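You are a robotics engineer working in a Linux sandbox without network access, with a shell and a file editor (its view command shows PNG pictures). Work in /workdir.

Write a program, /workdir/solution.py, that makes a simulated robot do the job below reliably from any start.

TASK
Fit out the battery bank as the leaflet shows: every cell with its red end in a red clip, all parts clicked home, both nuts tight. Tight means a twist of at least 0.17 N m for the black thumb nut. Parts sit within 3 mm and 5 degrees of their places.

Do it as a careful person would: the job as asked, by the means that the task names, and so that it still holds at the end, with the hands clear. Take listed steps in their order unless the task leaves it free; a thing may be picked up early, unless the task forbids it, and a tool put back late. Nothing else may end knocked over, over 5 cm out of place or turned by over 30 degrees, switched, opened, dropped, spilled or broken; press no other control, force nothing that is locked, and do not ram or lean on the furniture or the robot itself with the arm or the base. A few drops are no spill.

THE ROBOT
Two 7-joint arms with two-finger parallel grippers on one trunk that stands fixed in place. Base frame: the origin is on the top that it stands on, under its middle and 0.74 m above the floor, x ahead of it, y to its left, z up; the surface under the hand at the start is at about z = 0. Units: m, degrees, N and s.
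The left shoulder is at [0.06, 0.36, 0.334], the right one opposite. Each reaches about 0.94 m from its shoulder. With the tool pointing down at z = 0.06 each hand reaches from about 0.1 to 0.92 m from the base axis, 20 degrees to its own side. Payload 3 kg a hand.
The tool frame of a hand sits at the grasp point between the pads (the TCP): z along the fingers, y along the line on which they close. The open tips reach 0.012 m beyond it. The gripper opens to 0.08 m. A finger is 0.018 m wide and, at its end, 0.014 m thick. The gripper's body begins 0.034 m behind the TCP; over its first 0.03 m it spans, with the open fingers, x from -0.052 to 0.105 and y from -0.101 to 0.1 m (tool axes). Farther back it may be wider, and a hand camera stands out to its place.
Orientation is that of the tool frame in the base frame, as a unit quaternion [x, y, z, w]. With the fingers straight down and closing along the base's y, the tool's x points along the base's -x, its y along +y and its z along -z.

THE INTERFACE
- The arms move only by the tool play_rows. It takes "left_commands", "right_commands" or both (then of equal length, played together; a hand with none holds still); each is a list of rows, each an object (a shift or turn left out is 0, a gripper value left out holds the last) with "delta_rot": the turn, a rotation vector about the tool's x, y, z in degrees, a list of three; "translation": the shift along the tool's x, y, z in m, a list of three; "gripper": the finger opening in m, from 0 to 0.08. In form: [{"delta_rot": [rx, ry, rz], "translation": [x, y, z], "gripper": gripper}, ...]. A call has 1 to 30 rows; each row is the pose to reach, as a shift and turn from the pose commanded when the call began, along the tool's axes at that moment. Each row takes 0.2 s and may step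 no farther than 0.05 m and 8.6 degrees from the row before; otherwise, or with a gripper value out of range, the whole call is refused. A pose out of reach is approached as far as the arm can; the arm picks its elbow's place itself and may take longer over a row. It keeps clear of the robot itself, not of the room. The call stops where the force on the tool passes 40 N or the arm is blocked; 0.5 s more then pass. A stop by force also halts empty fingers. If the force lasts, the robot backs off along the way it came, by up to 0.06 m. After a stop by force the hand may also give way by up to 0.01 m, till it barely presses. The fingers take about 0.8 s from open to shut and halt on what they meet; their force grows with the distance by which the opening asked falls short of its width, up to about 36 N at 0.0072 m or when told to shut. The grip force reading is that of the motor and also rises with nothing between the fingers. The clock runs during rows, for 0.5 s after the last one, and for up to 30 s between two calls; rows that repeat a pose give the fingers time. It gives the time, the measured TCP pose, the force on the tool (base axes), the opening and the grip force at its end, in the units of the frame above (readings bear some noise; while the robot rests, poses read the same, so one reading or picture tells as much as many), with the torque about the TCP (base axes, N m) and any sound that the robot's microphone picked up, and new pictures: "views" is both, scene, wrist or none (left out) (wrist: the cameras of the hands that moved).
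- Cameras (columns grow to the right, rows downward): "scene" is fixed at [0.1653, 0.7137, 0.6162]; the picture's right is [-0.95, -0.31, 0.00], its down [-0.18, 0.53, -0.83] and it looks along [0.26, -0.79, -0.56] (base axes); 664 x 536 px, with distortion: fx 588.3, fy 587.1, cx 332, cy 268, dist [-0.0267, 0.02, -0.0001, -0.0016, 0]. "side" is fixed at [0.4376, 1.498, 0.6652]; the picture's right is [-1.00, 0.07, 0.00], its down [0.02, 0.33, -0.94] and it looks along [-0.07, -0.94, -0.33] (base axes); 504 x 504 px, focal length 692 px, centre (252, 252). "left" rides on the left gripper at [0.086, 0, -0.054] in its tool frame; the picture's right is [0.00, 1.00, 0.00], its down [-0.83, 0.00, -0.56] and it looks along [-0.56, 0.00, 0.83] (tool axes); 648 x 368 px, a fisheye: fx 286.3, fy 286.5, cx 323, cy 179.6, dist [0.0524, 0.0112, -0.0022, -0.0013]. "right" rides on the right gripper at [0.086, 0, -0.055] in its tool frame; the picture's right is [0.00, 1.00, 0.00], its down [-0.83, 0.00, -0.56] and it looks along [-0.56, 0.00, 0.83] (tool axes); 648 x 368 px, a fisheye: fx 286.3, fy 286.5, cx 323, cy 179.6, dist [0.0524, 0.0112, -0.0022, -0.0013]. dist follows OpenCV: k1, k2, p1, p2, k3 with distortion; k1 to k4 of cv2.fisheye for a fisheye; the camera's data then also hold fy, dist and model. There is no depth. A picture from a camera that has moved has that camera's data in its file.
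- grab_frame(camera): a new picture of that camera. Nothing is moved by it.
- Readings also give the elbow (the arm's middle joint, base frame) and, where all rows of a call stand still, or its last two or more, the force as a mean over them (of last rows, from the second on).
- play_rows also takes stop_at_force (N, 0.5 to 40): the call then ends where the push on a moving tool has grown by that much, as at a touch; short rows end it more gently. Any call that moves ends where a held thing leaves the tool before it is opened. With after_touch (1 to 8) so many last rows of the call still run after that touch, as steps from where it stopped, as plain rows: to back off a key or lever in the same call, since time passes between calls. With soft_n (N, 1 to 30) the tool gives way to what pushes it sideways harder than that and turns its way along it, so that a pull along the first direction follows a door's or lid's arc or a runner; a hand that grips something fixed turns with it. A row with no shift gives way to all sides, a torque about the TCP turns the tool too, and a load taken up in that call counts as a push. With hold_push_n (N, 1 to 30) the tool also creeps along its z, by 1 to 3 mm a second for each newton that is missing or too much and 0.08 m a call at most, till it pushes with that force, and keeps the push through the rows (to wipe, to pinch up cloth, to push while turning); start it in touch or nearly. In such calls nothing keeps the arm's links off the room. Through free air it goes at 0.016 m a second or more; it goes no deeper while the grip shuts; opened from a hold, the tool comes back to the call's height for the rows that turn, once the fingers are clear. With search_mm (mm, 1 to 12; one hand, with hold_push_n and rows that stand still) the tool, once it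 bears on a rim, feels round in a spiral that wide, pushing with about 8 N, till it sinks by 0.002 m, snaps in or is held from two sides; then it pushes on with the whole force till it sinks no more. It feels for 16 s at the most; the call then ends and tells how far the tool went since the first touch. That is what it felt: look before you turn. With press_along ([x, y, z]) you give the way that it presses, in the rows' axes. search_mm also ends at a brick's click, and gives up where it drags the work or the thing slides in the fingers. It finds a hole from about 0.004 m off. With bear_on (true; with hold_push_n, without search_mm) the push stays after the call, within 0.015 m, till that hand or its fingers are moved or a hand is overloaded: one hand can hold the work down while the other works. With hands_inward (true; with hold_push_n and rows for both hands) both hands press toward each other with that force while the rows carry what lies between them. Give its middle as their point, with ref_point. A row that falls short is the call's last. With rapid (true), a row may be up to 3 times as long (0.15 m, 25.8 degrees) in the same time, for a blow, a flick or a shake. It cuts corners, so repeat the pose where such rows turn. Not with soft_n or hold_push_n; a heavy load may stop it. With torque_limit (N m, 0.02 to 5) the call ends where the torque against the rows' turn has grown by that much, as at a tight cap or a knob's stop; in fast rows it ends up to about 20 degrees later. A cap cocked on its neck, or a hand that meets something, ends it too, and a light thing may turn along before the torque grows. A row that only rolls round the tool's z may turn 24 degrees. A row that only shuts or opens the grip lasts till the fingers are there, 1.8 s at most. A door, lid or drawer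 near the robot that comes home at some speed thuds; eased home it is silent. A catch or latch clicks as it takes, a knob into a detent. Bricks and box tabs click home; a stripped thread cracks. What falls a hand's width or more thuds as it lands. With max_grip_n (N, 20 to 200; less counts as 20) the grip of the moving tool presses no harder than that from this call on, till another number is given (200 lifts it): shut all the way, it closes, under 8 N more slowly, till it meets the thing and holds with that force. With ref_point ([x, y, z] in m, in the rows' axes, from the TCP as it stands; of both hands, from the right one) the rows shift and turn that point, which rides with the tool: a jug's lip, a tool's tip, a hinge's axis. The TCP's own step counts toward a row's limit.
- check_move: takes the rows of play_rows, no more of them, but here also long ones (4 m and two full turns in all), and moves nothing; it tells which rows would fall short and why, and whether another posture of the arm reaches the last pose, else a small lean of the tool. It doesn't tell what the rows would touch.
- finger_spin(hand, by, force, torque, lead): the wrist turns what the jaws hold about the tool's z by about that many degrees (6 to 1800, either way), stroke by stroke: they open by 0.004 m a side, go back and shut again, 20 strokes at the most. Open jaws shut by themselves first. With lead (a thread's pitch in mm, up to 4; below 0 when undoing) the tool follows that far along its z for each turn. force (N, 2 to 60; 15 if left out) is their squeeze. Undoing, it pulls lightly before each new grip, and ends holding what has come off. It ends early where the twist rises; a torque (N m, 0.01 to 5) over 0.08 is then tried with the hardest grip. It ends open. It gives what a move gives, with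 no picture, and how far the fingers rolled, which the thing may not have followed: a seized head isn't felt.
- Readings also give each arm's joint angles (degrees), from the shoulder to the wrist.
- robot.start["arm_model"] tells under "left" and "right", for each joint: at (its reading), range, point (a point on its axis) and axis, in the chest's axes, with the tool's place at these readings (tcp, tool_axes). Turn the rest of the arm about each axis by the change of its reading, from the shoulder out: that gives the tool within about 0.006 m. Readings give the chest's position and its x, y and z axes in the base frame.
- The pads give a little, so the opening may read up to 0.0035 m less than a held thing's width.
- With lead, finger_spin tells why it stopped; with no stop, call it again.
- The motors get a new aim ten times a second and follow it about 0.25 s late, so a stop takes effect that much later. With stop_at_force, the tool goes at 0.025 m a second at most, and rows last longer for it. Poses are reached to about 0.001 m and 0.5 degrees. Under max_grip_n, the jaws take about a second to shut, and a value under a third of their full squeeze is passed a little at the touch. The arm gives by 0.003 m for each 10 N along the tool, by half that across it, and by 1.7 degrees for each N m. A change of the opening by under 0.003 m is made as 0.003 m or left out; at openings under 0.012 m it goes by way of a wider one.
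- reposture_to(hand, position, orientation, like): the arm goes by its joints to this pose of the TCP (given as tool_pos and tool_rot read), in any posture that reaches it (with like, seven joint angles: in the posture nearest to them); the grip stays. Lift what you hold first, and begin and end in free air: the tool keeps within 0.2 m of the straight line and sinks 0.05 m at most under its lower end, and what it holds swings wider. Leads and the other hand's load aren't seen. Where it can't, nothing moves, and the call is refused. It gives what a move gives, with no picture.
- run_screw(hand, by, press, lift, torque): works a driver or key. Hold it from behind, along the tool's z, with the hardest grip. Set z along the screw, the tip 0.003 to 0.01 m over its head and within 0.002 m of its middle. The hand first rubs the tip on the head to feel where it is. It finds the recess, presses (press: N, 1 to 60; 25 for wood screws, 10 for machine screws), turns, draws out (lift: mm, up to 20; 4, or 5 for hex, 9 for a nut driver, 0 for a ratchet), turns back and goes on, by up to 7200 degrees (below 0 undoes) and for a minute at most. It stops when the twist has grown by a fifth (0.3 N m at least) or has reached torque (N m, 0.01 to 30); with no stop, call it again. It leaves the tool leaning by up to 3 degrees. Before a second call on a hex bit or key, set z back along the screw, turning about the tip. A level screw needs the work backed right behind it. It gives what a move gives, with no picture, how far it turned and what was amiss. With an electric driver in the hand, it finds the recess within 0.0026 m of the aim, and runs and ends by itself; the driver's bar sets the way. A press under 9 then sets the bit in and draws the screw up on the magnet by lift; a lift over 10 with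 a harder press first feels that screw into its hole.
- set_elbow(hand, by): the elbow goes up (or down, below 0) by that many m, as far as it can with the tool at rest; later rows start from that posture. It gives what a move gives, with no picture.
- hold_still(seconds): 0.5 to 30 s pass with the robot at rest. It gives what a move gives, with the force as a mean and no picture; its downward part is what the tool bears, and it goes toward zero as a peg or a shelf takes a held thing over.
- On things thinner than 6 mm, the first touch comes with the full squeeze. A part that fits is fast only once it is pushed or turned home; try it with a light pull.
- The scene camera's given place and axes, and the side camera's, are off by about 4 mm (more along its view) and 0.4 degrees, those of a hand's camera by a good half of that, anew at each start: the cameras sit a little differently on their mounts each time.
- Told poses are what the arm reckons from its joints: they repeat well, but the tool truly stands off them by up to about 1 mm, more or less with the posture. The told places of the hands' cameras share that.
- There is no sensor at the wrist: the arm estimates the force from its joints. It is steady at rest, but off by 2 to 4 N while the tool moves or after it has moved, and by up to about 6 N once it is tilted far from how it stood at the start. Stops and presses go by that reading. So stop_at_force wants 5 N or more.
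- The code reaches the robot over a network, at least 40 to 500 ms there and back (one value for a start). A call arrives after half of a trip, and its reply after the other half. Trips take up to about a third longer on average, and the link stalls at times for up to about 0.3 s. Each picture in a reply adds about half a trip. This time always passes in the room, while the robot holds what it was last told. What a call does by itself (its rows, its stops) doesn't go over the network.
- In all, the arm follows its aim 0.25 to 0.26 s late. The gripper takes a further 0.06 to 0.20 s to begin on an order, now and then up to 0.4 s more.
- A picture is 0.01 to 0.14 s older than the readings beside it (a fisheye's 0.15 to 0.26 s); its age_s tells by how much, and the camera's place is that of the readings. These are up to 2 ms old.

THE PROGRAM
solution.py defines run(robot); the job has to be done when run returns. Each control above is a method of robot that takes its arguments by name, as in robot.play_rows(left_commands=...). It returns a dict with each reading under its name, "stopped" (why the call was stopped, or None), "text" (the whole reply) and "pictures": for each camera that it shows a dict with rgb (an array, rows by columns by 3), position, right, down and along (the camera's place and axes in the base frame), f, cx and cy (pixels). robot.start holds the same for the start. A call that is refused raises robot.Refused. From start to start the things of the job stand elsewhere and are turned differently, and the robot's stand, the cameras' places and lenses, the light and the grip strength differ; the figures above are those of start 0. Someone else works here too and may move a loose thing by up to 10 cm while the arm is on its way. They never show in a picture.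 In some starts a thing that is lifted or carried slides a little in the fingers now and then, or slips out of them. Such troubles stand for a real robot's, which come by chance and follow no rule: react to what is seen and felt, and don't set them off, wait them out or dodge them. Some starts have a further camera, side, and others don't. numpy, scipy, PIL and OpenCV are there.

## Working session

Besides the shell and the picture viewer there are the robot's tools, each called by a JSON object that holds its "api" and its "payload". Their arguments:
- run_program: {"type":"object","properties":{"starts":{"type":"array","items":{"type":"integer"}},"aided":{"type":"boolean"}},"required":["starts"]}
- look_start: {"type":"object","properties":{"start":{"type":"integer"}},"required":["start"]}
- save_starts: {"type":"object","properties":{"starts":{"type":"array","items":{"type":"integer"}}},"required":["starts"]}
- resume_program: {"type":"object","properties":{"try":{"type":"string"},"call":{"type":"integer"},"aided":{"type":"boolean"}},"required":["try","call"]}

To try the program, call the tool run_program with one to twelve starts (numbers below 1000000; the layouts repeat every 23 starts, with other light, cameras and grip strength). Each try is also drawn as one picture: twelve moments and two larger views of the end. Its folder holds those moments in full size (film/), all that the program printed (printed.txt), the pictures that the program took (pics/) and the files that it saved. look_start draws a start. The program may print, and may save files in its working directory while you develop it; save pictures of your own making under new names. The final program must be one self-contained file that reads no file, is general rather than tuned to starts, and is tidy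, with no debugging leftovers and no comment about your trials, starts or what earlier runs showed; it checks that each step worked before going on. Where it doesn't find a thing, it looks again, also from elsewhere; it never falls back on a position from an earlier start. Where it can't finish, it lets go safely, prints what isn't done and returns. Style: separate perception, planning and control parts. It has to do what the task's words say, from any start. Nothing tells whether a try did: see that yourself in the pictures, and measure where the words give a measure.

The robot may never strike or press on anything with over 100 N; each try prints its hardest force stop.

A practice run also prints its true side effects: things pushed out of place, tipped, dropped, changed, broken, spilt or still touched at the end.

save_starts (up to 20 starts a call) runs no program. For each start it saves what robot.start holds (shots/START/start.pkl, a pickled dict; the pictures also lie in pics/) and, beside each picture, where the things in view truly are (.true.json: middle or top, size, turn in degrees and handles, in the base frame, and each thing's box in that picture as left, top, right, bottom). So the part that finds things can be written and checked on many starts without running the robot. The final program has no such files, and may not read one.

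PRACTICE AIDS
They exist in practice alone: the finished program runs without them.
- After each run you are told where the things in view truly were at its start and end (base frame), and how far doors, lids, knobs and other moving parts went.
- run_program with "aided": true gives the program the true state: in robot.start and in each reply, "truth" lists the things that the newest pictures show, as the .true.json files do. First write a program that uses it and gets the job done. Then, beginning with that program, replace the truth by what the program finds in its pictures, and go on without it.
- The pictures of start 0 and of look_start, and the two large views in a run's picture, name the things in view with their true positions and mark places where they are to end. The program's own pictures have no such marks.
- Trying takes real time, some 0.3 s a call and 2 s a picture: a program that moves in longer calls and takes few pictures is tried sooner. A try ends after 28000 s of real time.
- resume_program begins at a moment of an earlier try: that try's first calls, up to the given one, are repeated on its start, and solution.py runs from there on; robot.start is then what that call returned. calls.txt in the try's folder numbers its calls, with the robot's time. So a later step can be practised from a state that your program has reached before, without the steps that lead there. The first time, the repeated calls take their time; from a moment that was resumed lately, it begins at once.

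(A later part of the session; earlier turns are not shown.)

```bash
cd /workdir; wc -l src/*.py
```

```text
    63 src/10_geometry.py
   147 src/20_shapes.py
   108 src/22_parts.py
   143 src/30_camera.py
    70 src/31_colour.py
   148 src/32_fit.py
   147 src/34_board.py
   216 src/36_poses.py
   214 src/38_bench.py
   125 src/40_kinematics.py
   164 src/42_clearance.py
    90 src/44_routes.py
    69 src/46_grasps.py
   278 src/48_plans.py
   123 src/48_tips.py
    37 src/48_turns.py
    53 src/49_viewpoints.py
   117 src/50_control.py
    84 src/52_crew.py
   124 src/54_finding.py
   148 src/56_handling.py
   232 src/58_fitting.py
    21 src/60_job.py
  2921 total
```

```bash
cd /workdir; cat src/42_clearance.py src/44_routes.py
```

```text
FINGER_REACH = 0.012
FULL_OPENING = 0.08
# The hand in its tool frame (mm): x, y and z spans, and the room that each piece wants round it.
# The fingers' pieces are given for one finger, with y from its pad.
HAND_PIECES = (((-19, 19), (-101, 101), (-60, -34), 4), ((-24, 24), (-101, 101), (-96, -55), 4),
               ((-54, -20), (-20, 20), (-88, -37), 4), ((72, 110), (-18, 18), (-82, -42), 4),
               ((20, 80), (-10, 10), (-100, -60), 4))
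FINGER_PIECES = (((-9, 9), (0, 14), (-7, 12), 0), ((-9, 9), (2, 20), (-15, -7), 0.5),
                 ((-10.5, 10.5), (2, 26), (-34, -15), 0.5))
# The gaps that the robot keeps: between links, from a hand to its own arm or a column, and from a hand to the other arm.
LINK_GUARD, OWN_GUARD, OTHER_GUARD = 0.022, 0.020, 0.030
# The camera pole between the arms (base frame, mm).
POLE = [box_mm(np.eye(4), (-48, 48), (-48, 48), (0, 90)), box_mm(np.eye(4), (-112, 72), (-38, 38), (80, 115)),
        box_mm(shift(z=0.1) @ turn(EY, -12), (-28, 28), (-28, 28), (0, 560))]
# Where the arms have no business: round the pole's top, overhead and behind the robot.
OFF_LIMITS = [box_mm(np.eye(4), (-500, 60), (-190, 190), (640, 1500)), box_mm(np.eye(4), (-1500, 1500), (-1500, 1500), (950, 1500)),
              box_mm(np.eye(4), (-1500, -380), (-1500, 1500), (0, 1500))]


def hand_boxes(opening, grown=True):
    """The hand's boxes in its tool frame for one or many openings, as a rule grown by the room that they want."""
    spans = np.array([piece[:3] for piece in HAND_PIECES + FINGER_PIECES * 2], float) * MM
    room = np.array([piece[3] for piece in HAND_PIECES + FINGER_PIECES * 2]) * MM * grown
    side = np.repeat([0, 1, -1], [len(HAND_PIECES), len(FINGER_PIECES), len(FINGER_PIECES)])
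    boxes = np.zeros(np.shape(opening) + (len(spans), 5, 3))
    boxes[..., :3, :] = np.eye(3)
    boxes[..., 3, :] = spans.mean(2)
    boxes[..., 3, 1] = side * (boxes[..., 3, 1] + np.asarray(opening)[..., None] / 2)
    boxes[..., 4, :] = np.diff(spans)[..., 0] / 2 + room[:, None]
    return boxes


def placed(boxes, frames):
    """Boxes (m, 5, 3) or (n, m, 5, 3) carried by frames (n, 4, 4)."""
    boxes = np.broadcast_to(boxes, (len(frames),) + np.shape(boxes)[-3:])
    out = boxes @ frames[:, None, :3, :3].swapaxes(-1, -2)
    out[..., 3, :] += frames[:, None, :3, 3]
    out[..., 4, :] = boxes[..., 4, :]
    return out


def point_gaps(points, boxes):
    """The distance from each point (..., 3) to each box (m, 5, 3); below 0 inside it."""
    axes = boxes[:, :3].reshape(-1, 3)
    local = (points @ axes.T).reshape(points.shape[:-1] + (len(boxes), 3))
    over = np.abs(local - np.einsum("mij,mj->mi", boxes[:, :3], boxes[:, 3])) - boxes[:, 4]
    return np.sqrt((np.maximum(over, 0) ** 2).sum(-1)) + np.minimum(over.max(-1), 0)


def box_gaps(a, b):
    """For pairs of boxes: the widest gap along any separating axis; below 0 where they overlap."""
    R = a[:, :3] @ b[:, :3].swapaxes(1, 2)
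    size = np.abs(R)
    t = np.einsum("nij,nj->ni", a[:, :3], b[:, 3] - a[:, 3])
    ha, hb = a[:, 4], b[:, 4]
    faces_a = np.abs(t) - ha - np.einsum("nij,nj->ni", size, hb)
    faces_b = np.abs(np.einsum("nij,ni->nj", R, t)) - hb - np.einsum("nij,ni->nj", size, ha)
    p, q = [1, 2, 0], [2, 0, 1]
    edges = (np.abs(t[:, q, None] * R[:, p] - t[:, p, None] * R[:, q])
             - ha[:, p, None] * size[:, q] - ha[:, q, None] * size[:, p]
             - hb[:, None, p] * size[:, :, q] - hb[:, None, q] * size[:, :, p])
    length = np.sqrt(np.maximum(1 - R ** 2, 0))
    edges = np.where(length > 0.05, edges / np.maximum(length, 0.05), -1)
    return np.maximum(np.maximum(faces_a.max(1), faces_b.max(1)), edges.max((1, 2)))


def least_gaps(movers, fixed, enough=0.03):
    """For each set of boxes (n, k, 5, 3): its least gap to any fixed box, up to the gap that is enough."""
    gaps = np.full(len(movers), enough)
    if len(fixed) and len(movers):
        reach, middle = np.linalg.norm(movers[..., 4, :], axis=-1), movers[..., 3, :].mean((0, 1))
        fixed = fixed[point_gaps(middle, fixed) < (np.linalg.norm(movers[..., 3, :] - middle, axis=-1) + reach).max() + enough]
        row, piece, other = np.nonzero(point_gaps(movers[..., 3, :], fixed) - reach[..., None] < enough)
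        np.minimum.at(gaps, row, box_gaps(movers[row, piece], fixed[other]))
    return gaps


def floor_gaps(movers):
    """For each set of boxes: the height of its lowest corner."""
    return (movers[..., 3, 2] - (np.abs(movers[..., :3, 2]) * movers[..., 4, :]).sum(-1)).min(-1)


def ball_gaps(movers, centres, radii):
    """For each set of boxes (n, k, 5, 3): its least gap to balls (m, 3) or to its own balls (n, m, 3)."""
    local = (centres[..., None, :, :] - movers[..., 3:4, :]) @ movers[..., :3, :].swapaxes(-1, -2)
    over = np.maximum(np.abs(local) - movers[..., 4:5, :], 0)
    return (np.sqrt((over ** 2).sum(-1)) - radii).min((1, 2))


def foot_boxes(model):
    under = frame(model.shoulder * [1, 1, 0])
    return [box_mm(under, (-155, 20), (-96, 96), (0, 22)), box_mm(under, (0, 60), (-62, 62), (0, 22))]


class Space:
    """What one arm has to keep clear of: boxes, its own column and the balls of the other arm.

    Room beyond the guards that the robot keeps anyway counts several times over.
    """

    LINK_ROOM = 0.008
    hand_guard = OWN_GUARD
    MOVING = ArmModel.LINK >= 2
    COLUMN = (ArmModel.LINK <= 1) & (ArmModel.BALLS[:, 3] < -100)
    TRUNK, FOREARM = ArmModel.LINK <= 2, ArmModel.LINK >= 5
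    BEHIND_WRIST = (ArmModel.LINK <= 4) | ((ArmModel.LINK == 5) & (ArmModel.BALLS[:, 3] < -60))

    def __init__(self, model, boxes, balls=np.zeros((0, 4))):
        self.model = model
        self.balls = np.r_[np.c_[model.forward(READY)[1][0], model.RADIUS][self.COLUMN], balls]
        self.other_balls = balls
        self.boxes = np.array(list(boxes) + POLE + OFF_LIMITS + foot_boxes(model))
        tops = self.boxes[:, 3, 2] + (np.abs(self.boxes[:, :3, 2]) * self.boxes[:, 4]).sum(1)
        self.tall = self.boxes[tops > 0.045]

    def beside(self, model, joints, load):
        """This space with another arm standing in it; load is that arm's boxes in its tool frame."""
        tools, balls = model.forward(joints)
        space = Space(self.model, list(placed(load, tools)[0]) + foot_boxes(model), np.c_[balls[0], model.RADIUS])
        space.balls[-len(model.RADIUS):, 3] += OTHER_GUARD - OWN_GUARD
        space.boxes, space.tall = np.r_[self.boxes, space.boxes], np.r_[self.tall, space.tall]
        return space

    def tight(self):
        """This space without the margin on the robot's own guard, for slow straight moves that may fall short."""
        space = copy.copy(self)
        space.hand_guard = OWN_GUARD - 0.005
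        return space

    def hand_room(self, tools, load, enough=0.03):
        """The clearance of a hand's boxes (in its tool frame) at each of the tool frames."""
        movers = placed(load, tools)
        room = np.minimum(least_gaps(movers, self.boxes, enough), floor_gaps(movers))
        return np.minimum(room, 2 * (ball_gaps(movers, self.balls[:, :3], self.balls[:, 3]) - self.hand_guard))

    def link_room(self, joints, load):
        """The clearance of the arm's links, and of the hand from the arm itself, for each posture."""
        tools, balls = self.model.forward(joints)
        radius = self.model.RADIUS
        centres, size = balls[:, self.MOVING], radius[self.MOVING]
        room = (np.minimum(point_gaps(centres, self.tall).min(2), centres[..., 2] - 0.045) - size).min(1) - self.LINK_ROOM
        apart = np.linalg.norm(balls[:, self.TRUNK, None] - balls[:, None, self.FOREARM], axis=-1)
        gaps = (apart - radius[self.TRUNK, None] - radius[self.FOREARM]).min((1, 2))
        if len(self.other_balls):
            apart = np.linalg.norm(centres[:, :, None] - self.other_balls[:, :3], axis=-1)
            gaps = np.minimum(gaps, (apart - size[:, None] - self.other_balls[:, 3]).min((1, 2)))
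        own = ball_gaps(placed(load, tools), balls[:, self.BEHIND_WRIST], radius[self.BEHIND_WRIST])
        return np.min([room, 4 * (gaps - LINK_GUARD), 2 * (own - self.hand_guard)], 0)

    def room(self, joints, load):
        return np.minimum(self.link_room(joints, load), self.hand_room(self.model.forward(joints)[0], load))


def surroundings(board, leaflet):
    """The boxes of the walls, of the things nearby and of the leaflet, or of all the room that it may stand in."""
    half = LEAFLET_WIDTH / 2 + 5
    boxes = [box_mm(board, *zone) for zone in KEEP_OUT]
    if leaflet is None:
        stand = board @ shift(0.225, -0.05) @ turn(EY, LEAFLET_LEAN)
        return boxes + [box_mm(stand, (-3, 160), (-half - 110, half + 110), (0, LEAFLET_HEIGHT + 4))]
    return boxes + [box_mm(leaflet, (0, 160), (-half, half), (0, 6)),
                    box_mm(leaflet @ turn(EY, LEAFLET_LEAN), (-3, 14), (-half, half), (0, LEAFLET_HEIGHT + 4))]


# How far the hand may move for one degree of each joint (m), and the seconds that a degree costs.
LEVERS = np.radians([0.7, 0.7, 0.5, 0.5, 0.25, 0.25, 0.13])
PACE = np.array([1.0, 1.0, 1.0, 1.0, 0.7, 0.7, 0.6]) / 25


def effort(a, b):
    """A measure of how long the arm takes from one posture to another."""
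    steps = np.abs(np.subtract(b, a)) * PACE
    return steps.max(-1) + 0.15 * steps.sum(-1)


class Router:
    """Finds a way through free air as postures to be passed on straight lines in joint space."""

    def __init__(self, space, load, start, goal, room, random):
        self.space, self.load, self.ends, self.room = space, load, np.array([start, goal]), room
        self.end_room = space.room(self.ends, load) - 0.002
        self.random = random

    def free(self, joints):
        """Whether all these postures have room; near its ends a way may have as little as they have."""
        away = np.abs(joints[:, None] - self.ends) @ LEVERS
        wanted = np.minimum((self.end_room + 0.08 * away).min(1), self.room)
        return (self.space.room(joints, self.load) >= wanted).all()

    def clear(self, a, b):
        line = np.linspace(a, b, int(np.abs(b - a) @ LEVERS / 0.025) + 3)[1:]
        return self.free(line[len(line) // 2 % 7::7]) and self.free(line)

    def route(self, straight=True):
        start, goal = self.ends
        way = [start, goal] if straight and self.clear(start, goal) else self.over_one() or self.grown()
        return way and self.hops(way)

    def over_one(self):
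        """A way over one posture, drawn from the middle of the straight way toward the ready posture."""
        start, goal = self.ends
        middles = start + (goal - start) * self.random.random((60, 1))
        pull = self.random.random((60, 1)) * np.array([0.3, 1, 1, 1, 0.7, 0.7, 0])
        middles += (READY - middles) * pull + self.random.normal(size=(60, 7)) * 12
        middles = middles[self.space.model.spare(middles) > 6]
        middles = middles[self.space.room(middles, self.load) > 1.5 * self.room]
        for middle in sorted(middles, key=lambda q: effort(start, q) + effort(q, goal))[:25]:
            if self.clear(start, middle) and self.clear(middle, goal):
                return [start, middle, goal]
        return None

    def grown(self):
        """A way found by two random trees that grow toward each other."""
        trees = [[[self.ends[0]]], [[self.ends[1]]]]
        low, high = self.space.model.limits.T

        def grow(tree, target, limit):
            branch = min(tree, key=lambda way: effort(way[-1], target))
            tip = branch[-1] + (target - branch[-1]) * min(1, limit / (effort(branch[-1], target) + 1e-9))
            if not self.clear(branch[-1], tip):
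                return None
            tree.append(branch + [tip])
            return tree[-1]

        for attempt in range(400):
            side = attempt % 2
            centre = READY if attempt % 3 == 0 else trees[side][self.random.integers(len(trees[side]))][-1]
            target = np.clip(centre + self.random.normal(size=7) * 35, low + 6, high - 6)
            mine = grow(trees[side], target, np.exp(self.random.uniform(-1.6, 1)))
            other = mine and grow(trees[1 - side], mine[-1], np.inf)
            if other:
                return self.shortened((mine + other[-2::-1])[::1 - 2 * side])
        return None

    def shortened(self, way):
        kept, at = [way[0]], 0
        while at < len(way) - 1:
            at = next(k for k in range(len(way) - 1, at, -1) if k == at + 1 or self.clear(way[at], way[k]))
            kept.append(way[at])
        return kept

    def hops(self, way):
        """The way's postures after the first, with more put in where the tool would swing wide or dip."""
        hops = []
        for a, b in zip(way, way[1:]):
            points = self.space.model.forward(np.linspace(a, b, 13))[0][:, :3, 3]
            swing = np.linalg.norm(points - np.linspace(points[0], points[-1], 13), axis=1).max()
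            if swing > 0.15 or points[:, 2].min() < points[[0, -1], 2].min() - 0.03:
                hops += self.hops([a, (a + b) / 2, b])
            else:
                hops.append(b)
        return hops
```

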